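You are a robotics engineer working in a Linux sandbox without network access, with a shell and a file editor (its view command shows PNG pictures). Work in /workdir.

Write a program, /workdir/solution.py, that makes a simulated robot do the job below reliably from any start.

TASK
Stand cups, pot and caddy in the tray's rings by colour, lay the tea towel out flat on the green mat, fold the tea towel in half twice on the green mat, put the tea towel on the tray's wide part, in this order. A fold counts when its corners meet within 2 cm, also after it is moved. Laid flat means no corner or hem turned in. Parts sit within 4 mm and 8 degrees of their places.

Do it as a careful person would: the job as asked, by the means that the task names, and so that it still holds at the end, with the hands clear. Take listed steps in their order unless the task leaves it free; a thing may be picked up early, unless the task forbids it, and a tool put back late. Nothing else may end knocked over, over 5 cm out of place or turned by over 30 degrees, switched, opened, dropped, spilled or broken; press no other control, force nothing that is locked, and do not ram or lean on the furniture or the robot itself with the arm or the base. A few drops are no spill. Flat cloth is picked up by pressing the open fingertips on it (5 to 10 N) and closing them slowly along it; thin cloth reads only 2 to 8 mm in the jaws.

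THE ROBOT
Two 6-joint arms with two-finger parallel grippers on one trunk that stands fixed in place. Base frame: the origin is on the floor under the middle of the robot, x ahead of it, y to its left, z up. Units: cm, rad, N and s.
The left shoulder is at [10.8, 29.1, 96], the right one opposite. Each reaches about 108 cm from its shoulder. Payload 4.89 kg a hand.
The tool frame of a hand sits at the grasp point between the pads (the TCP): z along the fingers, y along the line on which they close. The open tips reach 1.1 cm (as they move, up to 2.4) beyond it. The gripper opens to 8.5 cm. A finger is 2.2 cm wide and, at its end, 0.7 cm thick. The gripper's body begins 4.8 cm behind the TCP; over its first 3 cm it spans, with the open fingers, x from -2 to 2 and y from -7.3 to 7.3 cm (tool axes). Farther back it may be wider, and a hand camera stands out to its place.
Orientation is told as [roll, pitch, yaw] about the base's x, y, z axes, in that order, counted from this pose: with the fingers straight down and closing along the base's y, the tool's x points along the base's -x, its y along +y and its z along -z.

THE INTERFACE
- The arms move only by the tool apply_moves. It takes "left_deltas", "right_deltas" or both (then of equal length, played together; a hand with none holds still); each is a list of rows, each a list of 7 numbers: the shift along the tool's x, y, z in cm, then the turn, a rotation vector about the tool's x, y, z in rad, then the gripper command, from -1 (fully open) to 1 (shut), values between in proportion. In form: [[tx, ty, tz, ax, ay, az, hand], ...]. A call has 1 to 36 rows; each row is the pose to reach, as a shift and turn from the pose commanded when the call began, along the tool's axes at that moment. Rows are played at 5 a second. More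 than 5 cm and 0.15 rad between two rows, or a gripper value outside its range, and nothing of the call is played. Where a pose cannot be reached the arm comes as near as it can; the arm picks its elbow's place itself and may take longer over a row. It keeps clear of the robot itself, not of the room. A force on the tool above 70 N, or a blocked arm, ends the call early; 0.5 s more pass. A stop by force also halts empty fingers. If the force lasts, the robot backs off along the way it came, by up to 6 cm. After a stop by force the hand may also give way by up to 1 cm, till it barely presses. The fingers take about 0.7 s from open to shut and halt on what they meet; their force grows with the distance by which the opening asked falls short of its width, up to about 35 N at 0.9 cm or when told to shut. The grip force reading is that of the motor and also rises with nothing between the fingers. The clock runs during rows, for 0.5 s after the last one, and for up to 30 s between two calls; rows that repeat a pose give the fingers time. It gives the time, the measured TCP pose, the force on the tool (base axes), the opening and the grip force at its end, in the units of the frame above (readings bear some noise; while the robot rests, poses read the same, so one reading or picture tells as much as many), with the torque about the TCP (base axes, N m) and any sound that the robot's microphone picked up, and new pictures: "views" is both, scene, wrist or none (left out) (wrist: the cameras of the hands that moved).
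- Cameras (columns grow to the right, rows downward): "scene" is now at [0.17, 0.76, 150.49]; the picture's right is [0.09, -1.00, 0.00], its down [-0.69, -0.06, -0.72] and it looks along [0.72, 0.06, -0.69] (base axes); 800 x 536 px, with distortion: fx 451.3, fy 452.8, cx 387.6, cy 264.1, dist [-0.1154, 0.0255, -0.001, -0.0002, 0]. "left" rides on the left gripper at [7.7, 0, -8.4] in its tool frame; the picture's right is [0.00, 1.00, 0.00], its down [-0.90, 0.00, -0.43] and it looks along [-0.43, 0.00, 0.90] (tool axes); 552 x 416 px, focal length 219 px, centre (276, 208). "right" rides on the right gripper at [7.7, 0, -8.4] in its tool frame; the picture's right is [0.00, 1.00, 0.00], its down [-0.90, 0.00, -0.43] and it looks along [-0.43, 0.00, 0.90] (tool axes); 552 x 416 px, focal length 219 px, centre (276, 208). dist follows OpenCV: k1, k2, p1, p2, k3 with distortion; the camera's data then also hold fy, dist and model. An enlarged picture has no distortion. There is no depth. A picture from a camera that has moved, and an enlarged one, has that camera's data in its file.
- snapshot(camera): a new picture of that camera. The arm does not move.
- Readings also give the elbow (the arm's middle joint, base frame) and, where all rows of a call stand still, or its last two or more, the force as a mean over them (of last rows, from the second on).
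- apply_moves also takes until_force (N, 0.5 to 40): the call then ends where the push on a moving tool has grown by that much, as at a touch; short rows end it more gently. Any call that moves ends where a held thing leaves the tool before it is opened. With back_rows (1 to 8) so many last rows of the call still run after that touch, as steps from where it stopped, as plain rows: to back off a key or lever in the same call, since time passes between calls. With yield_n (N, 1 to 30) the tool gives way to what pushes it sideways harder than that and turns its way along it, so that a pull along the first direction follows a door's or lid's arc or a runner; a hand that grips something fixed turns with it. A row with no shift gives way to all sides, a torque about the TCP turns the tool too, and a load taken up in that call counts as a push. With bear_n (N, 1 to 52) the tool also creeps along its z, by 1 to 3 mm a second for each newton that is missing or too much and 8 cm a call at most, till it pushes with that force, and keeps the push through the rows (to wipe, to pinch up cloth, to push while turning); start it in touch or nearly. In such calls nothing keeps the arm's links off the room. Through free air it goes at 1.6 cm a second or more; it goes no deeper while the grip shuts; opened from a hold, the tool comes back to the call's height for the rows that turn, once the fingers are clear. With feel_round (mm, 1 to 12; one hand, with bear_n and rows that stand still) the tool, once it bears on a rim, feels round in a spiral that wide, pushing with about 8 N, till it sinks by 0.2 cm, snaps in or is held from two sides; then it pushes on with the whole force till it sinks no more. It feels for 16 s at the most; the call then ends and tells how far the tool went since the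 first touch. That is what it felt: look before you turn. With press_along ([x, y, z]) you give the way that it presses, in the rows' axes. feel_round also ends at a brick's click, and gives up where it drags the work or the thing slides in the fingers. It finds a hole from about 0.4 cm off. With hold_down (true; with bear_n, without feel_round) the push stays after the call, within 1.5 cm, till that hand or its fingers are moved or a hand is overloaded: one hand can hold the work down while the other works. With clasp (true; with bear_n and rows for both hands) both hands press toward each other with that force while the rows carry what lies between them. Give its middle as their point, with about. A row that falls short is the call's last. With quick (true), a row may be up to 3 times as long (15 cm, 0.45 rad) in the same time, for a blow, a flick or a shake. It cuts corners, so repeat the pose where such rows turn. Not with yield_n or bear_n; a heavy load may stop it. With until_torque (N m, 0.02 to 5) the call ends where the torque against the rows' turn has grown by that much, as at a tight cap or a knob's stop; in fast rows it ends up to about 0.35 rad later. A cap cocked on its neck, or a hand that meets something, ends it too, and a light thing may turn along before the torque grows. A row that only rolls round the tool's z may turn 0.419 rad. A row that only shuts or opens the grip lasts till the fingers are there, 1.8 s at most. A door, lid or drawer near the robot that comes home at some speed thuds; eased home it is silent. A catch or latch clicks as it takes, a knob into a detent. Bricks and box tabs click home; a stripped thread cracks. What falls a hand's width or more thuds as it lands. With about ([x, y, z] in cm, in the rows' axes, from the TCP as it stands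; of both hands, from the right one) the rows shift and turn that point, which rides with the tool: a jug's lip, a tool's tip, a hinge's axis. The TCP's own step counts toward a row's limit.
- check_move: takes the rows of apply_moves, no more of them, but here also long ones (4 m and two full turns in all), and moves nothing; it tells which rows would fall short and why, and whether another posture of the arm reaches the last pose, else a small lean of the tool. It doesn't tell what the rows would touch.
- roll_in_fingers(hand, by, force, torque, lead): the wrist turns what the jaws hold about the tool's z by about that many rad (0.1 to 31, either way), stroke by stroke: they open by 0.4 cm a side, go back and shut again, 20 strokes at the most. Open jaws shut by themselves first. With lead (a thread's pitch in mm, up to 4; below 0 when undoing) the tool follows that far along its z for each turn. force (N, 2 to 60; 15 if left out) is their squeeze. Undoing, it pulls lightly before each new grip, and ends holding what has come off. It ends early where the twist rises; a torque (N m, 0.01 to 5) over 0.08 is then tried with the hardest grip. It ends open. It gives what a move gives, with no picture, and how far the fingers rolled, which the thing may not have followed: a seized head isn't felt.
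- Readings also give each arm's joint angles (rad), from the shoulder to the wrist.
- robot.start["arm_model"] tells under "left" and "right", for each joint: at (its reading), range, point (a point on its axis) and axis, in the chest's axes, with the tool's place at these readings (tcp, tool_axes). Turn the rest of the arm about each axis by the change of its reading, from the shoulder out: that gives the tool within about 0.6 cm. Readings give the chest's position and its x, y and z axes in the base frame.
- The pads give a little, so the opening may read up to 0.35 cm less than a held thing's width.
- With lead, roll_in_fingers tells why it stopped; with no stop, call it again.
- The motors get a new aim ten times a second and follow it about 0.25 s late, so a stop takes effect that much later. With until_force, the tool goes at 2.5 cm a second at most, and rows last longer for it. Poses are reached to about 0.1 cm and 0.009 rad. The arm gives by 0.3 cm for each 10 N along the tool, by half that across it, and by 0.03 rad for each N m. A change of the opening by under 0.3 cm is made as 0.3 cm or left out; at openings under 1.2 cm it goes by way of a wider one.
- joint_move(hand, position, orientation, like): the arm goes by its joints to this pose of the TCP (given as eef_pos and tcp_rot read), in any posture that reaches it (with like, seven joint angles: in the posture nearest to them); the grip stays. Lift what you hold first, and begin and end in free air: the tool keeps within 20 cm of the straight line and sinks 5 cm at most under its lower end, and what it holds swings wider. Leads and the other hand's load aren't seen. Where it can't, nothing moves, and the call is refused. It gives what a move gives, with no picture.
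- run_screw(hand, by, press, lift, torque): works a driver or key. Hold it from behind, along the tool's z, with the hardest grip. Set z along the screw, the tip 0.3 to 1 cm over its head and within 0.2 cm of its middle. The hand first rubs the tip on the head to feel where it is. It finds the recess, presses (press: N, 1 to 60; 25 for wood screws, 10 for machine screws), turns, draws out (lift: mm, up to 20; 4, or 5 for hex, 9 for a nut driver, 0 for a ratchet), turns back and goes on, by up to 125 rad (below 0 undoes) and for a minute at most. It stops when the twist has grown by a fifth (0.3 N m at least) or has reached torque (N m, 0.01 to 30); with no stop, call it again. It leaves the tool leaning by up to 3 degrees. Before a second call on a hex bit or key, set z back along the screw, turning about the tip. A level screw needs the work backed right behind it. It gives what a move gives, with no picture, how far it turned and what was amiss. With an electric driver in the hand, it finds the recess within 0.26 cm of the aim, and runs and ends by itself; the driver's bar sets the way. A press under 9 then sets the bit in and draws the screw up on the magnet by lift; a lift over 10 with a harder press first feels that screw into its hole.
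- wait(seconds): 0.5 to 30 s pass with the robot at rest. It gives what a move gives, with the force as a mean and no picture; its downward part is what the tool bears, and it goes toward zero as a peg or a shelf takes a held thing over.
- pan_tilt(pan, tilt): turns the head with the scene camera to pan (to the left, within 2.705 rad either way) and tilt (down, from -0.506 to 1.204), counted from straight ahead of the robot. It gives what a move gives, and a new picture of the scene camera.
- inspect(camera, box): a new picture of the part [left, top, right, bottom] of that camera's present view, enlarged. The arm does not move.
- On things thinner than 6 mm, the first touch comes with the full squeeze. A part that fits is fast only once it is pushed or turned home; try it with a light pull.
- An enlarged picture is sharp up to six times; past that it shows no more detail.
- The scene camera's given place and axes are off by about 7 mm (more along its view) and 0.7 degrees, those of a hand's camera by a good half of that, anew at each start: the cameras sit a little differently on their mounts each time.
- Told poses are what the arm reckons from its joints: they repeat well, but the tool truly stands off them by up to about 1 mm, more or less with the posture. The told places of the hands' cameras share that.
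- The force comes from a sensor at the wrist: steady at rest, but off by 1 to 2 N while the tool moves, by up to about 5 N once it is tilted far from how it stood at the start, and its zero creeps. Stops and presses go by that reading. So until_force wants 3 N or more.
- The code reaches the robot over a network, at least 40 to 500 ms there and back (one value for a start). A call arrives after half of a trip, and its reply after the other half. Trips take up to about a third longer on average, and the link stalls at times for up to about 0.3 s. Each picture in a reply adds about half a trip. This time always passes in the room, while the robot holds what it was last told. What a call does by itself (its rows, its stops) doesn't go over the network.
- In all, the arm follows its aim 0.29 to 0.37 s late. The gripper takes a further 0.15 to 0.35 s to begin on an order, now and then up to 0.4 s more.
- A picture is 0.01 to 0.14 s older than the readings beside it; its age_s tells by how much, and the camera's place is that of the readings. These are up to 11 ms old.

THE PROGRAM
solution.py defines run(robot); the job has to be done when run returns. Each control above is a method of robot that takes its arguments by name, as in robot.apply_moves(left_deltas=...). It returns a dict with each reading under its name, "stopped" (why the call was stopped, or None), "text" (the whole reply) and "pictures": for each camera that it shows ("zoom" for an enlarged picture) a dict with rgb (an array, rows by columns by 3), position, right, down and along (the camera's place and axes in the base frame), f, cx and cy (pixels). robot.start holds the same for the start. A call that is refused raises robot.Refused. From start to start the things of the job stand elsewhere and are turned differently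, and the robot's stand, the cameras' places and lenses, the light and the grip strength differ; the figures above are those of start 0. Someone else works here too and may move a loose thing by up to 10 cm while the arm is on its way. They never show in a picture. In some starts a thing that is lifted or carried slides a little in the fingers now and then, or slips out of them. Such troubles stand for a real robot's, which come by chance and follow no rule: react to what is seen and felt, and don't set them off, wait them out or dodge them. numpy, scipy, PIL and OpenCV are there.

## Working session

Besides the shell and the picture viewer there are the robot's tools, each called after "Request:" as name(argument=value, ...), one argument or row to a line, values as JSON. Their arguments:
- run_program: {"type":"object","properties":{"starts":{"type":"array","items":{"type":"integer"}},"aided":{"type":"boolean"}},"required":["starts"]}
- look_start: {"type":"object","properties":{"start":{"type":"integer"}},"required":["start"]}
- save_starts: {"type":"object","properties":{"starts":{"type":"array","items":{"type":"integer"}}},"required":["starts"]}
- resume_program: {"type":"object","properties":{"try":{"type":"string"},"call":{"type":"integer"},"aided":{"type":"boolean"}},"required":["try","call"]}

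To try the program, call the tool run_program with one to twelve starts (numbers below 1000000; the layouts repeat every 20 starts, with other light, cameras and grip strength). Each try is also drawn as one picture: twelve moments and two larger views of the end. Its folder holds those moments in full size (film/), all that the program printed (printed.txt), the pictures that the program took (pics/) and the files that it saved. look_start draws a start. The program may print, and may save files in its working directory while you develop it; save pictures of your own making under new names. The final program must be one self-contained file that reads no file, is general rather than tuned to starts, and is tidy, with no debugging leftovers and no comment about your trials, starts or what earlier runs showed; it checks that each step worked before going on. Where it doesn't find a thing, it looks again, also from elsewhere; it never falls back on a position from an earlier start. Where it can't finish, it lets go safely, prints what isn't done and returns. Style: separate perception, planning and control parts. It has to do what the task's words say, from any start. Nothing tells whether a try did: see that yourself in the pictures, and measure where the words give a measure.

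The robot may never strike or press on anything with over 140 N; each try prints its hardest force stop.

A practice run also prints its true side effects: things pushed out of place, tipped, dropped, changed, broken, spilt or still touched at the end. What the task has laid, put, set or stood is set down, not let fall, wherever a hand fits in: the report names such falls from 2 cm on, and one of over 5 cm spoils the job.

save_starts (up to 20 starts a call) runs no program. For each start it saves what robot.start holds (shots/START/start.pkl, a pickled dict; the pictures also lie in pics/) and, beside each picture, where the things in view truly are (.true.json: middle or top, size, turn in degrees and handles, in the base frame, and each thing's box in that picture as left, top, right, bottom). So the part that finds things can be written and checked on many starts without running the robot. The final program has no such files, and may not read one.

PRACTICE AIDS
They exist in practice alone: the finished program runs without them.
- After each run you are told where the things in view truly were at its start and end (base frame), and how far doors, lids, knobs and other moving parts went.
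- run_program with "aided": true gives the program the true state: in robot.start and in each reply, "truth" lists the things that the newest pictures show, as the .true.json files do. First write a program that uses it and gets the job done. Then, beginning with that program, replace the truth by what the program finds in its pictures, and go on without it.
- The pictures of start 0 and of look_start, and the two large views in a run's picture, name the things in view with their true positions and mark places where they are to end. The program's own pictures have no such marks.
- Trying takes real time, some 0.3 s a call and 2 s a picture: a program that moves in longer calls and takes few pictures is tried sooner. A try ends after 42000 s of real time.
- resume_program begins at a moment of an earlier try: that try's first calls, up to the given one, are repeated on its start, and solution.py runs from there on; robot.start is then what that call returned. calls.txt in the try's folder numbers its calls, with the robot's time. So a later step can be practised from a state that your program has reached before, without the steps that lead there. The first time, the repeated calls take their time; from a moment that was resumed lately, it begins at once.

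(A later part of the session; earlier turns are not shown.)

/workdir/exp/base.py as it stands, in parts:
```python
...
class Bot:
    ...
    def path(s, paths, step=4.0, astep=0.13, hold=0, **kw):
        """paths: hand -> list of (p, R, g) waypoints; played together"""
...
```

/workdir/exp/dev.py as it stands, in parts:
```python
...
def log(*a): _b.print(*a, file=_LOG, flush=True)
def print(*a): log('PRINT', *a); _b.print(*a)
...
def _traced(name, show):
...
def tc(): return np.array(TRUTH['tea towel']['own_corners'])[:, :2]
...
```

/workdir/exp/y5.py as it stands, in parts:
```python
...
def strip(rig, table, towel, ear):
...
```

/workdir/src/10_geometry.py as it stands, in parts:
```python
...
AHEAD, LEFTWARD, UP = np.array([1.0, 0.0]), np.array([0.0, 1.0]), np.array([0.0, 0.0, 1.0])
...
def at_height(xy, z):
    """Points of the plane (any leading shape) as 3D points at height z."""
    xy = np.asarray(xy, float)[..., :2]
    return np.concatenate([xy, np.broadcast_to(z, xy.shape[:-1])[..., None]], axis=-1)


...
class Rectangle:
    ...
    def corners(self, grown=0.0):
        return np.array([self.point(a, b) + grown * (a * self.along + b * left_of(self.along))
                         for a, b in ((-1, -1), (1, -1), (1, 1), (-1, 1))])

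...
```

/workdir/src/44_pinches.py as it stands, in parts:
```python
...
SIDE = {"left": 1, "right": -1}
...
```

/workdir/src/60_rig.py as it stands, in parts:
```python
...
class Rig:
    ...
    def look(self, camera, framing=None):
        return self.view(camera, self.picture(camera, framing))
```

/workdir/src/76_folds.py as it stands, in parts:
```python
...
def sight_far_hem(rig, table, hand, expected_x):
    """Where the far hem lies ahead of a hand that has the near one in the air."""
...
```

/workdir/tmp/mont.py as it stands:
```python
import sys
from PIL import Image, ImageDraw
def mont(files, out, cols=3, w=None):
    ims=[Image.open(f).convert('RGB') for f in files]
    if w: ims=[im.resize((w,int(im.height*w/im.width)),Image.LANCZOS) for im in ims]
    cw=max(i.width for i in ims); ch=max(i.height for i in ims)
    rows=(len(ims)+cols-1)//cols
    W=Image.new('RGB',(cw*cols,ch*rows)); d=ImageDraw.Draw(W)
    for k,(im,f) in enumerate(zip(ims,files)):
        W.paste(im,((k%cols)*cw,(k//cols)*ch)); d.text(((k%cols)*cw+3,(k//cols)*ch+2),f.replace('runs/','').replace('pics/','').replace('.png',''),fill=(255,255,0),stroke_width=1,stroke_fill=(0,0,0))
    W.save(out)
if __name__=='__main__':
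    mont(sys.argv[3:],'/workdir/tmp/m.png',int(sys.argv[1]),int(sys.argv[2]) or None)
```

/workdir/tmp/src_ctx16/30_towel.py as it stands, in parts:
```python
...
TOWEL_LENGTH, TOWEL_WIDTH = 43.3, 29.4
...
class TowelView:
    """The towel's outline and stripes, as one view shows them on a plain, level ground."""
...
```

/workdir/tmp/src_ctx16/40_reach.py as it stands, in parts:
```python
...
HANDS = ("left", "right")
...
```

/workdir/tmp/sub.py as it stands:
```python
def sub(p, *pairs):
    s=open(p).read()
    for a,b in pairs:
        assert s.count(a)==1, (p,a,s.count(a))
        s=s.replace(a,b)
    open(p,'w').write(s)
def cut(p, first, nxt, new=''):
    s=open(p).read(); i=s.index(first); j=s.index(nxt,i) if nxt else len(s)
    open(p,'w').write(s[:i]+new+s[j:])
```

```bash
cd /workdir && cat src/76_folds.py src/90_run.py exp/dev.py
```

```text
# ======================================================================================
# The job: folding the towel in half twice
# ======================================================================================

def fold_first(rig, table, flat):
    """Halves the towel's length: lifts it by its middle line so that the halves hang together,
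    and lays them out with the crease on the left. Returns a new look at it.

    The hands lean with the cloth: round a sharp bend at the fingers, the halves would shift.
    """
    pinches = plan_crease(rig.arms, flat, table.z)
    take_cloth(rig, pinches, table.clear_z)
    hold, hang, lean = Hold(pinches), TOWEL_LENGTH / 2 - 0.7, 0.6
    hold.span -= 0.2
    travel, x, base = hang + 10.5, flat_middle(table)[0] - 1.5, rig.arms["right"].base
    in_reach = base[1] + math.sqrt(max(88.0 ** 2 - (x + hold.span / 2 - base[0]) ** 2, 0.0))
    first = np.array([x, np.clip(in_reach, table.mat.centre[1], table.left_y - 6.0) - travel])
    carry_cloth(rig, hold.paths(hold.lifting(first, math.pi, table.z, hang + 2.8)), STEADY)
    carry_cloth(rig, hold.paths([
        (first + gone * LEFTWARD, table.z + height, math.pi, -lean * min(gone / hang, 1.0) * LEFTWARD)
        for gone, height in laying_track(hang, travel, 1.0 + lean)[1:]]), 2.5)
    release_cloth(rig, HANDS, table.clear_z)
    half = look_at_mat(rig, table)
    if not half.is_folded_to(TOWEL_WIDTH, TOWEL_LENGTH / 2, 1.2):
        raise Trouble("the towel's corners do not meet after the first fold")
    for corner in half.corners[:2]:
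        scoop_cloth(rig, {"right": plan_scoop(rig.arms["right"], corner, table.z + 0.5)}, table.clear_z)
    return half


def grip_near_hems(rig, table, half):
    """Slides the half-folded towel till its near hems hang over the table's edge and takes both
    by their faces, which a pinch from above can't. Returns the grips."""
    goal = np.array([table.edge_x - OVERHANG + TOWEL_WIDTH,
                     min(table.left_y - 2.0 - TOWEL_LENGTH / 4, 0.0)])
    for _ in range(5):
        if half.area < 0.3 * TOWEL_AREA or abs(half.quadrangle.breadths[0] - TOWEL_LENGTH / 2) > 1.5:
            break
        outline = half.quadrangle
        if (np.abs(outline.point(1, 0) - goal) > (0.6, 2.0)).any() or abs(outline.heading) > 0.035:
            half = hang_over_edge(rig, table, half, goal[1])
            continue
        grips = plan_hem_grips(outline.point(-1, 0)[1], outline.breadths[1] - 4.6, table.z)
        if take_hem(rig, grips, hem_approach(table.edge_x, OVERHANG + 0.1, 2.7, 0.42), table.clear_z):
            return grips
        half = look_at_mat(rig, table)
    raise Trouble("the half-folded towel's hems could not be gripped")


def sight_far_hem(rig, table, hand, expected_x):
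    """Where the far hem lies ahead of a hand that has the near one in the air."""
    patch = Rectangle(np.array([expected_x - 1.0, rig.tip(hand)[1] - SIDE[hand]]), AHEAD, 12.0, 4.0)
    view = rig.look(hand, at_height(patch.corners(2.0), table.z))
    xs = TowelView(view, patch, table.z + 0.1, is_green).outline[:, 0]
    if len(xs) == 0 or abs(xs.max() - expected_x) > 3.0:
        return expected_x
    return np.median(xs[xs > xs.max() - 0.8])


def fold_second(rig, table, half):
    """Halves the towel's width: carries the near hems over to the far ones. Returns a new look.

    Drawn taut toward the robot, the cloth's length up to the far hem tells how much of it the
    jaws hold. The open end's layers may lie a little apart; then their middle counts.
    """
    layers_apart = np.array([0.0, max(half.quadrangle.depths[0] - half.quadrangle.depths[1], 0.0)])
    grips = grip_near_hems(rig, table, half)
    taut_x, usual_length = max(table.edge_x - 6.2, NEAREST_TIP_X), TOWEL_WIDTH - 3.4
    carry_cloth(rig, grip_paths(grips, [(taut_x, 3.0, 0.95, 0.0)]), GENTLE)
    stretch = pull_taut(rig, TOWEL_LENGTH / 2, 0.15) - 0.5 - grips["left"].lane + grips["right"].lane
    for hand, grip in grips.items():
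        grip.lane += SIDE[hand] * stretch / 2
    crease_x, radius = taut_x + usual_length - TOWEL_WIDTH / 2, usual_length + 0.9 - TOWEL_WIDTH / 2
    carry_cloth(rig, grip_paths(grips, [(crease_x - 0.58 * radius, 0.58 * radius, 1.1, 0.0),
                                        (crease_x, 0.95 * radius, 1.55, 0.0)]), 1.5)
    far_x = np.array([sight_far_hem(rig, table, hand, taut_x + usual_length)
                      for hand in HANDS]) - layers_apart / 2
    last_x = 2 * far_x - taut_x - TOWEL_WIDTH - 0.3
    pitch = steepest_pitch(rig.arms, grips, last_x, 1.9, 2.15)
    carry_cloth(rig, grip_paths(grips, [(last_x - 0.4 * radius, 0.6 * radius, min(pitch, 1.9), 0.0),
                                        (last_x, 1.9, pitch, 0.0)]), 1.2)
    opening, wiping = hem_release(last_x, pitch, far_x)
    work_jaws(rig, grips, opening)
    rig.move(grip_paths(grips, wiping), 0.35)
    rig.rise(HANDS, table.clear_z)
    packet = look_at_mat(rig, table)
    if not packet.is_folded_to(TOWEL_LENGTH / 2, TOWEL_WIDTH / 2, 1.2):
        raise Trouble("the towel's corners do not meet after the second fold")
    return packet


# ======================================================================================
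# The job: putting the folded towel on the tray
# ======================================================================================

def sight_tray(rig, table, tea_set):
    """Looks with the head whether the tray still stands where it did, and notes it if not."""
    view = rig.look("scene", at_height(tea_set.tray.footprint.corners(8.0), table.z))
    if refine_tray([view], tea_set.tray, tea_set.things)[1] < 0.35:
        tea_set.tray = find_tray([view], *table.tray_side, table.z) or tea_set.tray


def grip_closed_end(rig, table, packet, swing):
    """Turns and slides the packet till its closed end hangs over the table's edge, and takes that
    end by its faces. A pinch would raise a pleat and let the layers shift. Returns the grip."""
    middle, angle = packet.quadrangle.point(0, 0), packet.quadrangle.bearing - math.pi
    goal_x = table.edge_x - PACKET_OVERHANG + TOWEL_LENGTH / 4
    for _ in range(5):
        if abs(middle[0] - goal_x) > 0.7 or abs(angle) > 0.06:
            stroke = plan_packet_overhang(rig.arms["left"], middle, angle, table.edge_x, table.z + 0.3)
            slide_cloth(rig, {"left": stroke}, WIDE_OPENING, table.clear_z)
        else:
            grip = FaceGrip(table.z, middle[1], swing, -1)
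            approach = hem_approach(table.edge_x, PACKET_OVERHANG, 1.9, 0.33)
            if take_hem(rig, {"left": grip}, approach, table.clear_z):
                return grip
        packet = look_at_mat(rig, table)
        if packet.area < 0.1 * TOWEL_AREA or abs(packet.quadrangle.breadths[0] - TOWEL_WIDTH / 2) > 1.5:
            break
        angle = packet.quadrangle.heading
        middle = packet.quadrangle.point(1, 0) - TOWEL_LENGTH / 4 * heading(angle)
    raise Trouble("the folded towel could not be gripped")


def look_at_wide_part(rig, tray):
    place = tray.wide_part
    rig.preset(["left"], FULLY_OPEN)
    rig.go("left", rig.arms["left"].viewpoint(at_height(place.centre, tray.floor_z), 38.0))
    return TowelView(rig.look("left", at_height(place.corners(2.0), tray.floor_z)), place,
                     tray.floor_z + 0.2, is_brownish)


def put_on_tray(rig, table, tea_set, packet):
    rig.park(HANDS)
    sight_tray(rig, table, tea_set)
    tow = Tow(rig.arms, tea_set.tray, table.edge_x, table.farthest_x)
    held_y = grip_closed_end(rig, table, packet, tow.grip.swing).lane
    slide_held_cloth(rig, tow.lining_up(held_y), table.clear_z)
    carry_cloth(rig, grip_paths({"left": tow.grip}, tow.towing()), 1.2)
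    work_jaws(rig, {"left": tow.grip}, tow.letting_go())
    release_cloth(rig, ["left"], table.clear_z)
    if not look_at_wide_part(rig, tea_set.tray).is_folded_to(TOWEL_LENGTH / 2, TOWEL_WIDTH / 2, 1.3):
        raise Trouble("the towel does not lie folded on the tray")


def fold_onto_tray(rig, table, tea_set):
    """Spreads, folds and moves the towel; begins anew if a fold or the move goes wrong."""
    for _ in range(8):
        flat = lay_flat(rig, table, tea_set)
        try:
            packet = fold_second(rig, table, fold_first(rig, table, flat))
            put_on_tray(rig, table, tea_set, packet)
            return
        except Trouble as trouble:
            print(f"Beginning anew with the towel: {trouble}.")
            free_hands(rig, table)
    raise Trouble("the towel could not be folded and put on the tray")


# ======================================================================================
# The job as a whole
# ======================================================================================

def withdraw(rig):
    """Opens the jaws where they are and takes the hands up and away."""
    for hand in HANDS:
        try:
            if rig.asked[hand] < rig.opening(hand) - 0.07:
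                rig.grip([hand], min(rig.opening(hand) + 2.0, FULLY_OPEN))
            rig.rise([hand], PARKED[hand].position[2] - 10.0)
            rig.park([hand])
        except Trouble as trouble:
            print(f"The {hand} hand could not be taken away: {trouble}.")


def run(robot):
    rig = Rig(robot)
    to_do = ["stand cups, pot and caddy in their rings",
             "spread the towel, fold it twice and put it on the tray",
             "make sure that cups, pot and caddy still stand in their rings"]
    try:
        table = measure_table(rig)
        tea_set = seat_tea_set(rig, table)
        del to_do[0]
        fold_onto_tray(rig, table, tea_set)
        del to_do[0]
        seat_tea_set(rig, table, tea_set)
        print("Done.")
    except Trouble as trouble:
        print(f"Stopped: {trouble}. Not done: {'; '.join(to_do)}.")
    withdraw(rig)

# ---------------- development wrapper (not part of the final program) ----------------
import time as _time, pickle as _pickle, traceback as _tb, builtins as _b, os as _os
np.set_printoptions(precision=2, suppress=True, linewidth=200)
_LOG = open('log.txt', 'a'); _b.print('WALL', _time.strftime('%H:%M:%S'), file=_LOG); _T0 = _time.time(); TRUTH = {}; CAP = [7000]
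START = int(_os.getcwd().split('start')[-1].split('_')[0]) if 'start' in _os.getcwd() else -1
def log(*a): _b.print(*a, file=_LOG, flush=True)
def print(*a): log('PRINT', *a); _b.print(*a)
class _Spy:
    def __init__(s, robot):
        s.r = robot; s.start = robot.start; s.Refused = robot.Refused; s.n = 0; s.pics = 0; s.note(robot.start)
    def note(s, reply):
        t = reply.get('truth')
        if t:
            TRUTH['all'] = t
            for x in t: TRUTH[x['name']] = x
    def __getattr__(s, name):
        def call(**kw):
            if _time.time() - _T0 > CAP[0]: raise RuntimeError('dev time cap')
            s.n += 1; r = getattr(s.r, name)(**kw); s.note(r)
            if name in ('snapshot', 'inspect'):
                s.pics += 1; t = TRUTH.get('tea towel', {})
                log(f"{s.n:3d} pic {kw['camera']}", 'towel', t.get('own_corners'), t.get('lies_open'), t.get('top_z'))
            else:
                hs = [h for h in HANDS if h + '_deltas' in kw]
                n = len(kw[hs[0] + '_deltas']) if hs else 0
                log(f"{s.n:3d} real {_time.time()-_T0:4.0f} t {r['time']:5.1f} n{n}", *[f"{h[0]} {r[h+'_eef_pos']} {np.array(r[h+'_tcp_rot'])} F{r[h+'_ft_force']} w{r[h+'_width']} g{r[h+'_gripper_force']}" for h in hs],
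                    (r['stopped'] or '')[:70], *[x[:150] for x in r['text'].split('\n') if 'reach' in x or 'short' in x or 'sound' in x])
            return r
        return call
def _traced(name, show):
    f = globals().get(name)
    if f is None: return
    def g(*a, **k):
        r = f(*a, **k)
        try: log('   >', name, show(r, *a))
        except Exception as e: log('   >', name, 'show failed', e)
        return r
    globals()[name] = g
_NM = {'cup': 'small tea cup', 'pot': 'sugar pot', 'caddy': 'tea caddy'}
def _err(t):
    c = [x for x in TRUTH.get('all', []) if x['name'] == _NM[t.kind.name]]
    if not c: return ''
    x = min(c, key=lambda x: distance(x['centre'][:2], t.foot[:2]))
    return f"err {t.foot - np.r_[x['centre'][:2], x['foot_top_z'][0]]} tilt {x['tilt']}"
def _terr(t):
    x = TRUTH.get('tea tray')
    return x and f"err {t.centre - x['centre'][:2]} {math.degrees(wrap(t.yaw - math.radians(x['yaw']))):.1f}"
_depth = [0]
_traced('touch_table', lambda r, *a: r)
_traced('calibrate_mount', lambda r, *a: (r[0], r[1].centre, round(r[2], 2)))
_traced('survey_tea_set', lambda r, *a: [(t.kind.name, t.foot, round(t.score, 2), _err(t)) for t in r.things])
_traced('refine_tray', lambda r, *a: (r[0].centre, round(r[1], 2), _terr(r[0])))
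_traced('plan_carry', lambda r, *a: r)
_rt = refine_thing
def refine_thing(views, *a, **k):
    r = _rt(views, *a, **k)
    if len(views) == 1: log('   > refine_thing', r.kind.name, r.foot, 'from', a[0].foot, round(r.score, 2), _err(r))
    return r
_P = lambda ps: ps and {h: p and (p.spot, 'yaw', round(p.pose.yaw, 2), 'lean', p.pose.lean, 'op', p.opening) for h, p in ps.items()}
_traced('plan_spread', lambda r, *a: (_P(r[0]), r[1]))
_traced('plan_lift', lambda r, *a: r and _P({r[0]: r[1]}))
_traced('plan_fetch', lambda r, *a: _P({a[1]: r}))
_traced('plan_crease', lambda r, *a: _P(r))
_traced('plan_slide', lambda r, *a: {h: [p.position[:2] for p in v] for h, v in r.items()})
_traced('pull_taut', lambda r, *a: r)
_traced('sight_far_hem', lambda r, *a: (a[2], round(a[3], 2), round(r, 2), tc().tolist() if TRUTH else ''))
_traced('take_hem', lambda r, *a: (r, [a[0].opening(h) for h in a[1]]))
_traced('table_edge_x', lambda r, *a: r)
_traced('lay_flat', lambda r, *a: 'FLAT ' + _tz())
_traced('fold_first', lambda r, *a: 'HALF ' + _tz())
_traced('fold_second', lambda r, *a: 'PACKET ' + _tz())
_traced('look_at_wide_part', lambda r, *a: 'TRAY ' + _tz())
_traced('plan_squaring', lambda r, *a: {h: [p.position[:2] for p in v] for h, v in r.items()})
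_N = [0]
def _tz(): t = TRUTH.get('tea towel'); return str((t['own_corners'], t['lies_open'], t['top_z'])) if t else ''
def tc(): return np.array(TRUTH['tea towel']['own_corners'])[:, :2]
def _spread():
    if 'tea towel' not in TRUTH: return ''
    c = tc()
    return f"SPREAD {np.round([distance(c[i], c[j]) for i, j in ((0, 1), (2, 3), (0, 3), (1, 2), (0, 2), (1, 3))], 1)}"
def draw_towel(tw, k=1):
    im = np.clip(tw.top.rgb * tw.top.seen[..., None], 0, 255).astype(np.uint8).copy(); tips = tw.tips() if len(tw.outline) else []
    P = lambda p: tuple(int(round(v)) for v in ((p - tw.top.low) / tw.CELL)[::-1])
    for t in tips:
        c = (255, 0, 0) if t.likeness > .6 else (255, 160, 0)
        cv2.line(im, P(t.place), P(t.place + 3 * t.along), c, 1)
    if 'tea towel' in TRUTH:
        for c in tc(): cv2.circle(im, P(c), 2, (255, 0, 255), 1)
    im = np.ascontiguousarray(im[::-1, ::-1]); H, W = im.shape[:2]
    for t in tips:
        x, y = P(t.place - 2 * unit(t.along + t.across)); cv2.putText(im, f"{t.likeness:.2f}".replace('0.', '.'), (W - x - 14, H - y + 4), 0, 0.4, (255, 255, 255))
    _N[0] += 1; cv2.putText(im, f"{START}/{_N[0]}", (4, 14), 0, 0.5, (255, 255, 0)); cv2.imwrite(f'top{_N[0]:02d}.png', im[:, :, ::-1])
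    r = tw.quadrangle if len(tw.outline) and tw.area > 200 else None
    return f"top{_N[0]} area {tw.area:.0f} " + (f"{r.point(0, 0)} d{r.depths} b{r.breadths} skew {r.skew:.1f} dir {math.degrees(angle_of(r.point(0, 1) - r.point(0, -1))):.0f} mf {r.misfit(tw.outline):.1f} lack {np.round([c.lack for c in tw.corners], 1)} " if r else '') + _spread()
_traced('look_at_mat', lambda r, *a: draw_towel(r))
_traced('look_at_wide_part', lambda r, *a: draw_towel(r))
def _staged(name):
    f = globals().get(name)
    if f is None: return
    def g(*a, **k):
        log('STAGE', name, 'after call', a[0].robot.n)
        if name == 'fold_onto_tray': _keep(a[0], a[1], tea_set=_pack(a[2]))
        return f(*a, **k)
    globals()[name] = g
for _n in 'fold_onto_tray fetch_towel spread_out slide_into_place open_further fold_first fold_second put_on_tray grip_closed_end hang_over_edge smooth_corners bring_far_corners_near make_neat free_hands seat_tea_set withdraw'.split(): _staged(_n)
def _pack(ts): return dict(tray=ts.tray.__dict__, kinds=[k.name for k in ts.kinds], things=[(t.kind.name, t.foot) for t in ts.things], spots=ts.towel_spots)
def _unpack(d):
    K = {k.name: k for k in KINDS}
    return TeaSet(Tray(**d['tray']), [K[n] for n in d['kinds']], [Thing(K[n], f) for n, f in d['things']], d['spots'])
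def _keep(rig, table, **more):
    _pickle.dump(dict(start={k: v for k, v in rig.robot.start.items() if k in ('arm_model', 'chest position', 'pictures')}, mounts=rig.mounts, whites=rig.whites, z=table.z, mat=table.mat.__dict__, **more), open('state.pkl', 'wb'))
def _restore(robot, folder):
    st = _pickle.load(open(f'/workdir/runs/{folder}/state.pkl', 'rb'))
    robot.start = dict(robot.start, **st['start']); rig = Rig(robot); rig.mounts, rig.whites = st['mounts'], st['whites']
    rig.asked = {h: (0.0 if rig.opening(h) < 1.5 else rig.opening(h)) for h in HANDS}
    return rig, Table(st['z'], Rectangle(**st['mat']), st['mat']['centre'][0] - 29.0), st
#EXTRA#
_run = run
def run(robot):
    try: _run(_Spy(robot))
    except BaseException:
        log(_tb.format_exc()); _b.print('DEV-EXC', _tb.format_exc().splitlines()[-1]); raise SystemExit(1)
    log('END real', round(_time.time() - _T0))
```

```bash
cd /workdir && cat tmp/f2.py && python3 tmp/f2.py 038 && ls runs/038_start61/pics | head -80 && grep -n "sight_far_hem" -B3 runs/038_start61/log.txt | cut -c1-250
```

```text
import glob,re,ast,sys,numpy as np
np.set_printoptions(precision=2,suppress=True,linewidth=200)
for f in sorted(glob.glob(f'runs/{sys.argv[1]}*/log.txt')):
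    last=None; lk=''; sights=[]; pre=None
    for l in open(f):
        m=re.search(r'pic \w+ towel (\[\[.*\]\]) (\S+) (\S+)',l)
        if m: last=np.array(ast.literal_eval(m.group(1)))
        if 'look_at_mat' in l: lk=l; lc=last
        if 'STAGE fold_second' in l: sights=[]; pre=None
        if 'take_hem' in l and pre is None: pre=(lk,lc); w=l.split('take_hem')[1].strip()
        if 'pull_taut' in l: pt=float(l.split()[-1])
        if 'sight_far_hem' in l: sights.append(l.split('sight_far_hem')[1].strip())
        m=re.search(r'PACKET (\(.*\))',l)
        if m and pre:
            c=np.array(ast.literal_eval(m.group(1))[0]); h=pre[1]; near=np.argsort(h[:,0])[:2]; far=np.argsort(h[:,0])[2:]
            print(f.split('/')[1],re.search(r'top\d+ .*? mf \S+',pre[0]).group(0),w,'taut %.1f'%pt)
            print('    before near',h[near].tolist(),'far',h[far].tolist(),'dy near-far %.2f'%(h[near,1].mean()-h[far,1].mean()))
            for s in sights: print('    ',re.sub(r'np.float64','',s))
            print('    after  near',c[near].tolist(),'far',c[far].tolist(),'e',c[near].mean(0)-c[far].mean(0))
038_start61 top8 area 461 [64.11 -1.1 ] d[20.82 21.21] b[21.76 21.47] skew 0.6 dir 91 mf 0.4 (True, [0.24, 0.24]) taut 17.7
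    before near [[49.0, -11.5, 67.6], [49.1, -11.4, 67.5]] far [[73.7, -11.9, 72.4], [74.6, -11.8, 72.5]] dy near-far 0.40
     ('left', 72.0, (71.29), [[57.2, -10.7], [70.4, -12.0], [71.3, -11.9], [57.1, -10.7]])
     ('right', 72.0, (71.29), [[57.1, -10.7], [70.4, -12.0], [71.3, -11.9], [57.1, -10.7]])
    after  near [[71.7, -11.2, 72.8], [70.7, -11.5, 72.8]] far [[70.5, -12.1, 72.2], [71.3, -11.9, 72.2]] e [0.3  0.65 0.6 ]
038_start62 top10 area 471 [69.19 -0.94] d[21.26 21.16] b[22.21 21.68] skew 0.4 dir 90 mf 0.2 (True, [0.24, 0.27]) taut 18.0
    before near [[53.7, -11.9, 67.5], [55.6, -11.2, 67.9]] far [[78.9, -11.8, 72.1], [79.6, -11.2, 72.4]] dy near-far -0.05
     ('left', 74.88, (73.92), [[60.1, -11.3], [73.0, -11.9], [73.7, -11.4], [60.0, -11.0]])
     ('right', 74.88, (73.93), [[60.1, -11.3], [73.0, -11.9], [73.7, -11.4], [60.0, -11.0]])
    after  near [[74.2, -11.9, 72.8], [73.6, -11.5, 73.7]] far [[73.2, -12.2, 72.1], [73.9, -11.6, 72.1]] e [0.35 0.2  1.15]
038_start63 top56 area 467 [63.83 -1.36] d[21.38 21.18] b[21.61 21.62] skew 0.5 dir 90 mf 0.1 (True, [0.23, 0.29]) taut 18.0
    before near [[48.5, -12.1, 67.5], [49.1, -11.2, 67.9]] far [[73.9, -12.0, 72.9], [74.3, -12.2, 72.1]] dy near-far 0.45
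     ('left', 72.0, (70.9), [[70.6, -12.5], [57.2, -11.3], [57.3, -11.5], [70.1, -12.3]])
     ('right', 72.0, (70.75), [[70.6, -12.5], [57.2, -11.3], [57.3, -11.5], [70.1, -12.3]])
    after  near [[71.0, -11.9, 72.7], [69.9, -11.6, 73.3]] far [[70.3, -12.4, 72.6], [70.8, -12.4, 72.1]] e [-0.1   0.65  0.65]
038_start64 top11 area 465 [74.03 -1.06] d[21.41 20.92] b[21.69 21.63] skew 0.1 dir 90 mf 0.3 (True, [0.24, 0.24]) taut 18.0
    before near [[58.7, -11.8, 67.6], [58.8, -11.6, 67.8]] far [[83.9, -11.8, 72.2], [84.7, -11.5, 72.1]] dy near-far -0.05
     ('left', 79.93, (78.28), [[65.1, -11.3], [78.2, -11.7], [79.0, -11.4], [65.0, -11.4]])
     ('right', 79.93, (78.92), [[65.1, -11.3], [78.2, -11.7], [79.0, -11.4], [65.0, -11.4]])
    after  near [[78.6, -11.7, 72.7], [77.3, -11.9, 72.9]] far [[78.4, -11.6, 72.2], [79.1, -11.4, 72.1]] e [-0.8  -0.3   0.65]
038_start65 top12 area 463 [68.97 -5.9 ] d[20.95 21.09] b[21.74 21.72] skew 0.2 dir 90 mf 0.3 (True, [0.25, 0.28]) taut 17.9
    before near [[52.7, -17.0, 68.0], [53.2, -16.2, 67.4]] far [[79.1, -16.8, 72.2], [79.5, -16.7, 72.1]] dy near-far 0.15
     ('left', 74.82, (73.96), [[60.1, -16.5], [73.2, -17.1], [73.6, -17.0], [60.0, -16.0]])
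     ('right', 74.82, (73.47), [[60.1, -16.5], [73.2, -17.1], [73.6, -17.0], [60.0, -16.0]])
    after  near [[72.8, -17.1, 72.8], [72.8, -16.6, 72.9]] far [[73.1, -17.2, 72.2], [73.5, -17.1, 72.1]] e [-0.5  0.3  0.7]
038_start66 top21 area 465 [68.99 -5.81] d[20.97 21.04] b[21.82 21.85] skew 0.1 dir 90 mf 0.1 (True, [0.24, 0.24]) taut 17.9
    before near [[53.2, -16.9, 67.8], [53.3, -16.2, 67.6]] far [[79.5, -16.3, 72.3], [79.5, -16.6, 72.5]] dy near-far -0.10
     ('left', 74.87, (73.92), [[74.0, -16.2], [60.1, -16.2], [60.2, -16.4], [74.0, -16.5]])
     ('right', 74.87, (74.07), [[74.0, -16.2], [60.1, -16.2], [60.2, -16.4], [74.0, -16.5]])
    after  near [[74.0, -16.8, 72.4], [73.7, -16.5, 72.6]] far [[74.1, -16.2, 72.1], [74.1, -16.5, 72.3]] e [-0.25 -0.3   0.3 ]
038_start67 top11 area 461 [68.99 -6.12] d[20.94 20.82] b[21.86 21.64] skew 0.2 dir 90 mf 0.4 (True, [0.22, 0.25]) taut 17.7
    before near [[53.1, -16.6, 67.8], [54.3, -16.7, 67.5]] far [[79.0, -16.9, 72.2], [79.5, -16.4, 72.1]] dy near-far 0.00
     ('left', 74.8, (73.8), [[60.1, -16.5], [73.4, -16.9], [73.9, -16.3], [60.0, -16.4]])
     ('right', 74.8, (73.82), [[60.1, -16.5], [73.4, -16.9], [73.9, -16.3], [60.0, -16.4]])
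    after  near [[73.9, -16.6, 72.5], [73.2, -16.8, 72.9]] far [[73.6, -16.8, 72.1], [74.0, -16.3, 72.1]] e [-0.25 -0.15  0.6 ]
038_start68 top19 area 468 [69.04 -0.99] d[21.33 21.02] b[21.83 21.85] skew 0.1 dir 91 mf 0.1 (True, [0.23, 0.29]) taut 18.3
    before near [[53.2, -11.8, 67.6], [53.6, -11.1, 67.9]] far [[79.3, -11.6, 72.2], [79.6, -11.4, 72.1]] dy near-far 0.05
     ('left', 74.85, (73.84), [[73.8, -11.4], [60.0, -10.9], [60.1, -11.1], [73.5, -11.6]])
     ('right', 74.85, (74.05), [[73.8, -11.4], [60.0, -10.9], [60.1, -11.1], [73.5, -11.6]])
    after  near [[76.3, -11.0, 72.2], [75.2, -11.2, 72.6]] far [[76.0, -11.2, 72.2], [76.1, -11.0, 72.1]] e [-0.3   0.    0.25]
038_start69 top14 area 460 [69.38  0.25] d[20.74 21.13] b[21.68 21.62] skew 0.1 dir 90 mf 0.1 (True, [0.24, 0.32]) taut 18.6
    before near [[53.4, -10.7, 68.6], [54.7, -10.7, 68.0]] far [[79.5, -10.1, 72.3], [79.6, -10.7, 72.6]] dy near-far -0.30
     ('left', 74.94, (73.38), [[73.5, -10.6], [60.2, -10.8], [60.1, -11.1], [73.4, -10.1]])
     ('right', 74.94, (73.54), [[73.5, -10.6], [60.2, -10.8], [60.1, -11.1], [73.4, -10.1]])
    after  near [[72.0, -11.0, 73.2], [72.2, -11.4, 73.6]] far [[73.4, -10.1, 72.1], [73.6, -10.6, 72.2]] e [-1.4  -0.85  1.25]
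038_start71 top15 area 467 [64.13 -1.01] d[21.06 21.14] b[21.77 21.9 ] skew 0.2 dir 90 mf 0.1 (True, [0.25, 0.28]) taut 18.2
    before near [[49.0, -11.4, 67.7], [49.1, -12.0, 67.9]] far [[74.5, -11.8, 72.5], [74.7, -11.6, 72.2]] dy near-far 0.00
     ('left', 72.0, (71.14), [[71.2, -11.7], [57.1, -10.9], [57.2, -11.1], [70.8, -12.0]])
     ('right', 72.0, (71.1), [[71.2, -11.7], [57.1, -10.9], [57.2, -11.0], [70.8, -12.0]])
    after  near [[70.0, -11.6, 72.7], [71.3, -11.6, 72.9]] far [[71.1, -11.8, 72.5], [71.3, -11.7, 72.3]] e [-0.55  0.15  0.4 ]
000_left.json
000_left.png
000_right.json
000_right.png
000_scene.json
000_scene.png
002_right.json
002_right.png
005_scene.json
005_scene.png
013_right.json
013_right.png
014_left.json
014_left.png
016_right.json
016_right.png
017_left.json
017_left.png
020_right.json
020_right.png
021_left.json
021_left.png
023_right.json
023_right.png
024_left.json
024_left.png
027_zoom.json
027_zoom.png
028_zoom.json
028_zoom.png
030_left.json
030_left.png
033_left.json
033_left.png
036_left.json
036_left.png
042_left.json
042_left.png
045_left.json
045_left.png
051_left.json
051_left.png
058_left.json
058_left.png
060_left.json
060_left.png
067_left.json
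067_left.png
073_left.json
073_left.png
076_left.json
076_left.png
082_left.json
082_left.png
089_left.json
089_left.png
091_left.json
091_left.png
098_zoom.json
098_zoom.png
101_left.json
101_left.png
103_left.json
103_left.png
106_zoom.json
106_zoom.png
108_scene.json
108_scene.png
110_left.json
110_left.png
112_left.json
112_left.png
125_zoom.json
125_zoom.png
140_zoom.json
140_zoom.png
147_zoom.json
147_zoom.png
154_zoom.json
154_zoom.png
233-   > pull_taut 17.73895215977742
234-167 real  996 t 389.1 n14 l [57.25, 8.22, 85.93] [ 0.02 -0.22 -1.57] F[0.5, -0.4, -0.5] w0.24 g38.8 r [57.13, -10.04, 85.91] [-0.03 -0.19  1.57] F[0.1, 0.2, 0.1] w0.24 g39.1 
235-168 pic left towel [[57.2, -10.7, 87.9], [70.4, -12.0, 72.5], [71.3, -11.9, 72.6], [57.1, -10.7, 87.2]] 0.29 87.9
236:   > sight_far_hem ('left', 72.0, np.float64(71.29), [[57.2, -10.7], [70.4, -12.0], [71.3, -11.9], [57.1, -10.7]])
237-169 pic right towel [[57.1, -10.7, 87.9], [70.4, -12.0, 72.5], [71.3, -11.9, 72.6], [57.1, -10.7, 87.2]] 0.29 87.9
238:   > sight_far_hem ('right', 72.0, np.float64(71.29), [[57.1, -10.7], [70.4, -12.0], [71.3, -11.9], [57.1, -10.7]])
```

```bash
cd /workdir && cat > tmp/f3.py <<'E'
import glob,re,ast,sys,numpy as np
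np.set_printoptions(precision=2,suppress=True,linewidth=200)
R=[]
for f in sorted(sum((glob.glob(f'runs/{a}*/log.txt') for a in sys.argv[1:]),[])):
    last=None; pose=None; at=None
    for l in open(f):
        m=re.search(r'pic \w+ towel (\[\[.*\]\]) (\S+) (\S+)',l)
        if m: last=np.array(ast.literal_eval(m.group(1)))
        m=re.search(r' l (\[.*?\]) .* r (\[.*?\]) (\[.*?\])',l)
        if m and 'real' in l: pose=(ast.literal_eval(m.group(1)),ast.literal_eval(m.group(2)),np.array(m.group(3)[1:-1].split(),float))
        if "sight_far_hem ('right'" in l: at=(pose,last)
        m=re.search(r'PACKET (\(.*\))',l)
        if m and at:
            c=np.array(ast.literal_eval(m.group(1))[0]); (pl,pr,rot),h=at; near=np.argsort(h[:,0])[:2]; far=np.argsort(h[:,0])[2:]
            tip=pr[1]+2.4*abs(rot[1]); e=c[near].mean(0)-c[far].mean(0)
            print(f.split('/')[1],'tip y %.2f'%tip,'near-tip %.2f'%(h[near,1].mean()-tip),'far-tip %.2f'%(h[far,1].mean()-tip),'outer far %.2f'%(h[far,1].min()-tip),'final near-tip %.2f'%(c[near,1].mean()-tip),'e',e)
            R.append((h[far,1].mean()-tip,e[1]))
R=np.array(R); print(np.polyfit(R[:,0],R[:,1],1), np.std(R[:,1]+R[:,0]), np.mean(R[:,1]+R[:,0]))
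E
python3 tmp/f3.py 038; python3 tmp/mont.py 3 520 $(for s in 61 64 69; do n=$(grep "sight_far_hem ('right'" -B1 runs/038_start$s/log.txt | head -1 | awk '{printf "%03d",$1}'); m=$(printf "%03d" $((10#$n-1))); echo runs/038_start$s/pics/${m}_zoom.png runs/038_start$s/pics/${n}_zoom.png; done)
```

```text
038_start61 tip y -9.58 near-tip -1.12 far-tip -2.37 outer far -2.42 final near-tip -1.77 e [0.3  0.65 0.6 ]
038_start62 tip y -9.83 near-tip -1.32 far-tip -1.82 outer far -2.07 final near-tip -1.87 e [0.35 0.2  1.15]
038_start63 tip y -10.25 near-tip -1.15 far-tip -2.15 outer far -2.25 final near-tip -1.50 e [-0.1   0.65  0.65]
038_start64 tip y -9.75 near-tip -1.60 far-tip -1.80 outer far -1.95 final near-tip -2.05 e [-0.8  -0.3   0.65]
038_start65 tip y -14.65 near-tip -1.60 far-tip -2.40 outer far -2.45 final near-tip -2.20 e [-0.5  0.3  0.7]
038_start66 tip y -14.67 near-tip -1.63 far-tip -1.68 outer far -1.83 final near-tip -1.98 e [-0.25 -0.3   0.3 ]
038_start67 tip y -14.80 near-tip -1.65 far-tip -1.80 outer far -2.10 final near-tip -1.90 e [-0.25 -0.15  0.6 ]
038_start68 tip y -10.06 near-tip -0.94 far-tip -1.44 outer far -1.54 final near-tip -1.04 e [-0.3   0.    0.25]
038_start69 tip y -8.92 near-tip -2.03 far-tip -1.43 outer far -1.68 final near-tip -2.28 e [-1.4  -0.85  1.25]
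038_start71 tip y -9.87 near-tip -1.08 far-tip -1.98 outer far -2.13 final near-tip -1.73 e [-0.55  0.15  0.4 ]
[-1.08 -2.  ] 0.26390915103497276 -1.8506000000000007Traceback (most recent call last):
  File "/workdir/tmp/mont.py", line 13, in <module>
    mont(sys.argv[3:],'/workdir/tmp/m.png',int(sys.argv[1]),int(sys.argv[2]) or None)
    ~~~~^^^^^^^^^^^^^^^^^^^^^^^^^^^^^^^^^^^^^^^^^^^^^^^^^^^^^^^^^^^^^^^^^^^^^^^^^^^^^
  File "/workdir/tmp/mont.py", line 4, in mont
    ims=[Image.open(f).convert('RGB') for f in files]
         ~~~~~~~~~~^^^
    fp = builtins.open(filename, "rb")
FileNotFoundError: [Errno 2] No such file or directory: 'runs/038_start61/pics/168_zoom.png'
```

View /workdir/tmp/m.png

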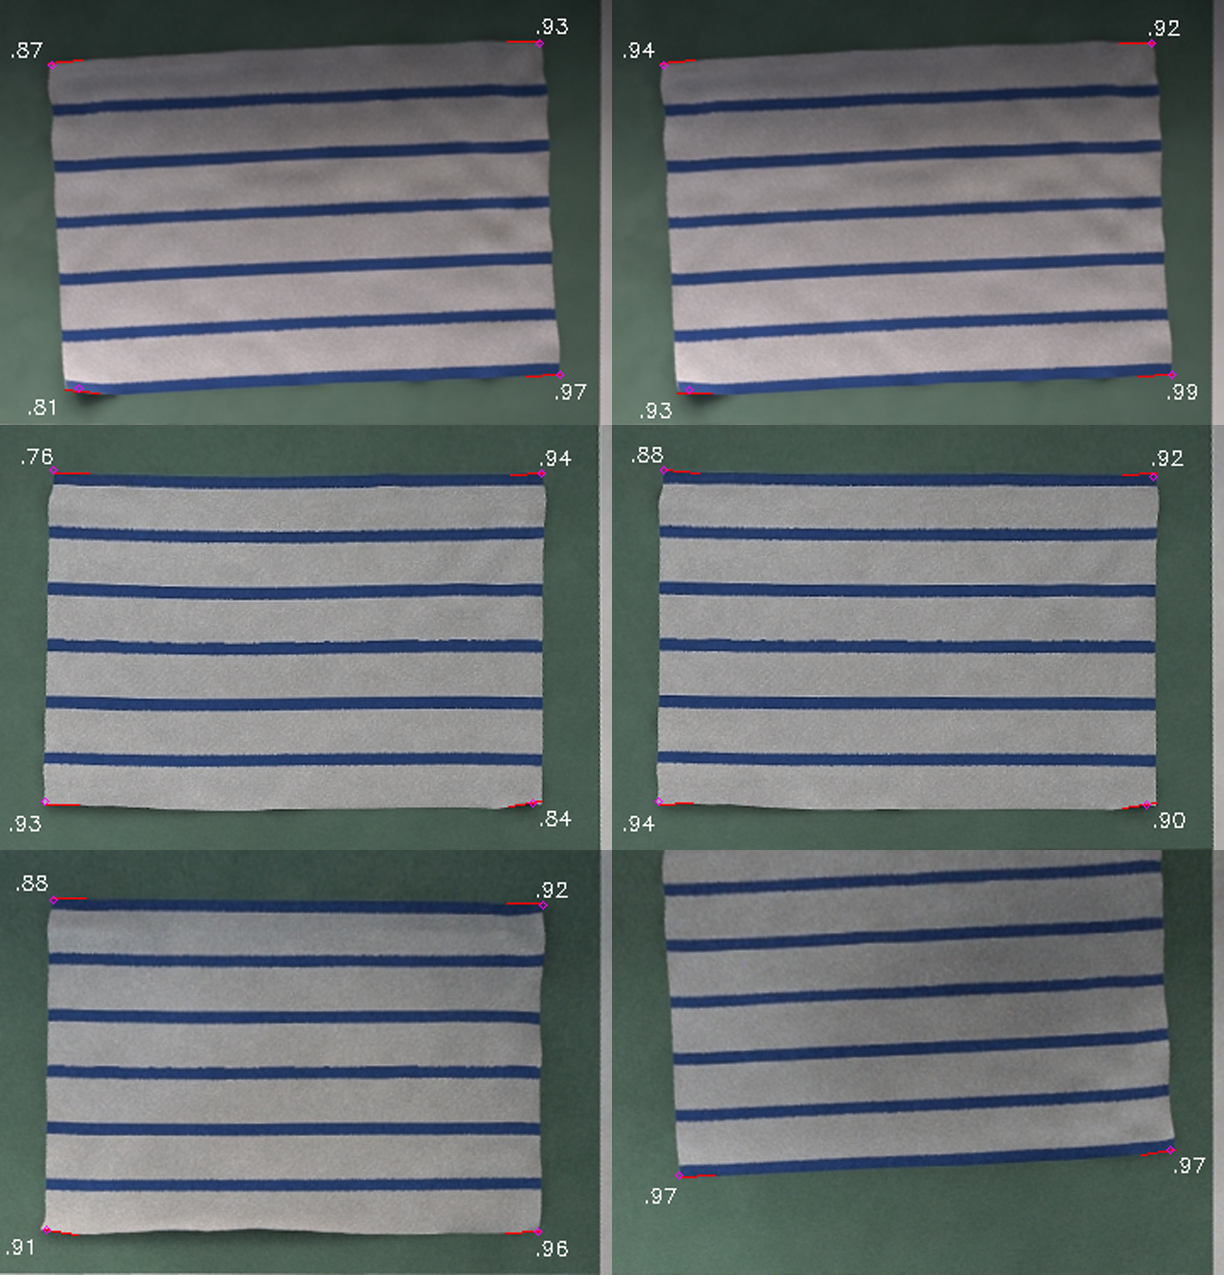

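```bash
cd /workdir && for s in 61 64 69 66; do grep "sight_far_hem ('right'" -B1 runs/038_start$s/log.txt | head -1 | cut -c1-20; ls runs/038_start$s/pics | grep png | tail -14 | tr '\n' ' '; echo; done
```

```text
169 pic right towel 
166_zoom.png 177_zoom.png 195_zoom.png 200_zoom.png 205_zoom.png 206_zoom.png 212_zoom.png 214_zoom.png 221_zoom.png 229_zoom.png 239_zoom.png 241_zoom.png 243_left.png 245_left.png 
205 pic right towel 
206_zoom.png 217_zoom.png 235_zoom.png 241_zoom.png 245_zoom.png 246_zoom.png 253_zoom.png 255_zoom.png 261_zoom.png 269_zoom.png 278_zoom.png 280_zoom.png 282_left.png 284_left.png 
220 pic right towel 
224_zoom.png 235_zoom.png 252_zoom.png 257_zoom.png 261_zoom.png 262_zoom.png 269_zoom.png 271_zoom.png 278_zoom.png 285_zoom.png 295_zoom.png 297_zoom.png 299_left.png 301_left.png 
261 pic right towel 
268_zoom.png 279_zoom.png 295_zoom.png 301_zoom.png 305_zoom.png 306_zoom.png 312_zoom.png 314_zoom.png 321_zoom.png 328_zoom.png 338_zoom.png 340_zoom.png 342_left.png 344_left.png 
```

```bash
cd /workdir && python3 tmp/mont.py 4 400 runs/038_start61/pics/20[56]_zoom.png runs/038_start64/pics/24[56]_zoom.png runs/038_start69/pics/26[12]_zoom.png runs/038_start66/pics/30[56]_zoom.png
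```

```text
(no output)
```

View /workdir/tmp/m.png

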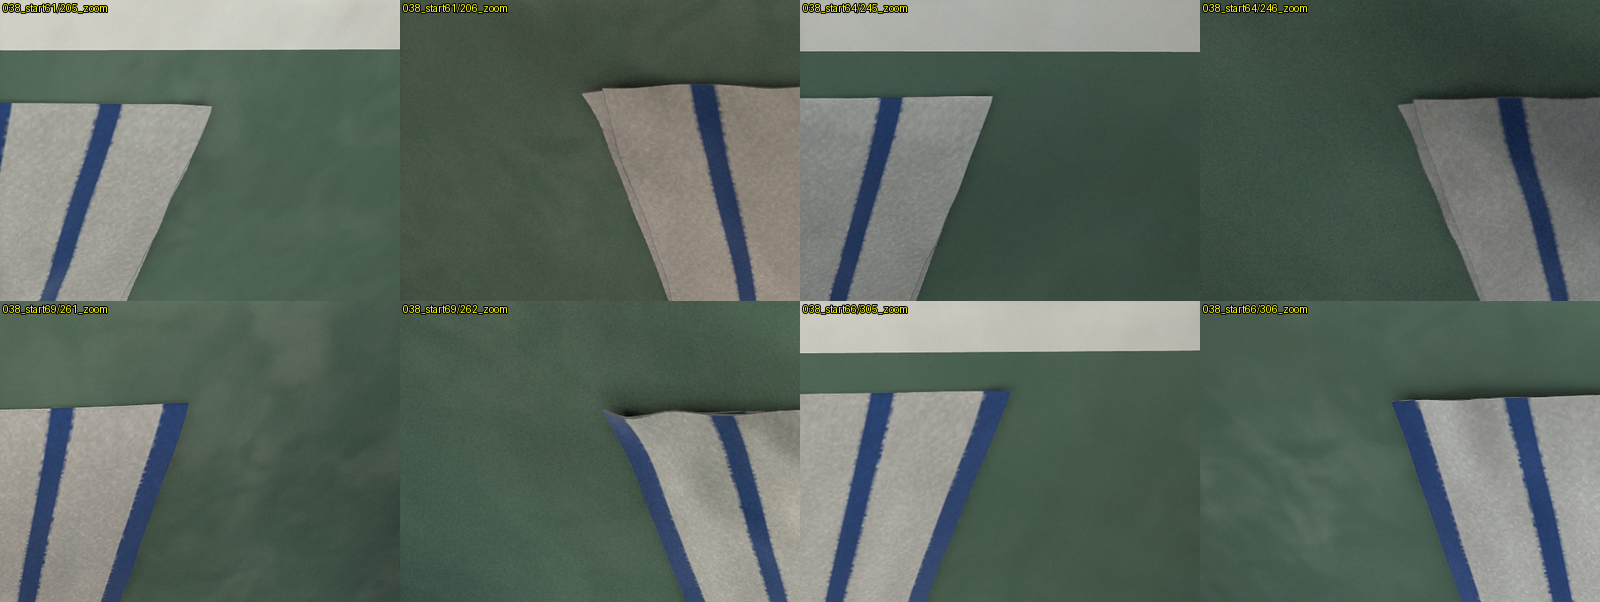

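```bash
cd /workdir && cp -r src tmp/src_ctx17 && cat tmp/sub.py && cat tmp/t70.py | head -60 && python3 - <<'E'
import sys; sys.path.insert(0,'tmp')
from sub import *
cut('src/76_folds.py','def sight_far_hem','def fold_second','''def sight_far_corner(rig, table, hand, expected):
    """Where the far corner lies ahead of a hand that has the near one in the air."""
    axes = np.array([AHEAD, SIDE[hand] * LEFTWARD])
    patch = Rectangle(expected - (1.0, 1.2) @ axes, AHEAD, 12.0, 8.0)
    view = rig.look(hand, at_height(patch.corners(1.0), table.z))
    ahead, outward = axes @ (TowelView(view, patch, table.z + 0.15, is_green).outline - expected).T
    hem, side = ahead[outward < -1.2], outward[ahead > -4.0]
    if min(len(hem), len(side)) == 0 or max(abs(hem.max()), 1.5 * abs(side.max())) > 3.0:
        return expected
    return expected + [np.median(edge[edge > edge.max() - 0.8]) for edge in (hem, side)] @ axes


''')
sub('src/76_folds.py',('''    far_x = np.array([sight_far_hem(rig, table, hand, taut_x + usual_length)
                      for hand in HANDS]) - layers_apart / 2
    last_x = 2 * far_x - taut_x - TOWEL_WIDTH - 0.3
''','''    expected = np.array([(taut_x + usual_length, grips[hand].lane + 2.0 * SIDE[hand]) for hand in HANDS])
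    far = np.array([sight_far_corner(rig, table, *pair) for pair in zip(HANDS, expected)])
    for grip in grips.values():
        grip.lane += (far - expected)[1, 1]
    far_x = far[:, 0] - layers_apart / 2
    last_x = 2 * far_x - taut_x - TOWEL_WIDTH + 0.1
'''))
sub('exp/dev.py',("_traced('sight_far_hem', lambda r, *a: (a[2], round(a[3], 2), round(r, 2), tc().tolist() if TRUTH else ''))","_traced('sight_far_corner', lambda r, *a: f\"('{a[2]}' {a[3]} {r} {tc().tolist() if TRUTH else ''}\")"))
sub('tmp/f2.py',("if 'sight_far_hem' in l: sights.append(l.split('sight_far_hem')[1].strip())","if 'sight_far_' in l: sights.append(l.split('sight_far_')[1].strip())"))
sub('tmp/f3.py',('''"sight_far_hem ('right'" in l''','''"sight_far_" in l and "('right'" in l'''))
E
```

```text
def sub(p, *pairs):
    s=open(p).read()
    for a,b in pairs:
        assert s.count(a)==1, (p,a,s.count(a))
        s=s.replace(a,b)
    open(p,'w').write(s)
def cut(p, first, nxt, new=''):
    s=open(p).read(); i=s.index(first); j=s.index(nxt,i) if nxt else len(s)
    open(p,'w').write(s[:i]+new+s[j:])
exec(open('/workdir/tmp/load.py').read())
def replay_calib(folder):
    fs=sorted(glob.glob(folder+'/pics/*.png')); 
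    lg=open(folder+'/log.txt').read()
    import re
    z=float(re.search(r'touch_table ([\d.]+)',lg).group(1))
    names=[os.path.basename(f)[:-4] for f in fs]
    iz=[i for i,n in enumerate(names) if 'zoom' in n][0]
    cal=fs[iz-8:iz]; pics={'right':[loadpic(f) for f in cal if 'right' in f],'left':[loadpic(f) for f in cal if 'left' in f],'scene':[loadpic(fs[iz])]}
    sc=loadpic([f for f in fs[:iz] if 'scene' in f][-1]); mat=find_mat(View(sc,white=white_of(loadpic(fs[2])['rgb'])),z)
    W={};M={}
    for cam,shots in pics.items():
        op=FULLY_OPEN if cam in HANDS else None
        W[cam]=table_white([View(s,opening=op) for s in shots],mat,z)
        M[cam],mat,mf=calibrate_mount(shots,W[cam],op,mat,z)
    return Table(z,mat),W,M,fs[iz+1:]
def mk(f,W,M,op=8.5):
    cam='left' if 'left' in f else 'scene'
    return View(loadpic(f),M[cam],W[cam],op if cam=='left' else None)
if __name__=='__main__' and len(sys.argv)>1:
    ims=[]
    for fo in sys.argv[1:]:
        table,W,M,rest=replay_calib('/workdir/runs/'+fo); print(W)
        views=[mk(f,W,M) for f in rest[:3]]
        for v in views:
            t=TopView(v,*table.tray_side,table.z+1.2,0.2); ims.append((t.rgb*t.seen[...,None])[::-1,::-1])
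        for v in views:
            t=TopView(v,*table.tray_side,table.z+1.2,0.2); ims.append((np.repeat((is_wood(t.rgb)&t.seen)[...,None],3,2)*255.)[::-1,::-1])
    save(tile(ims,3))
```

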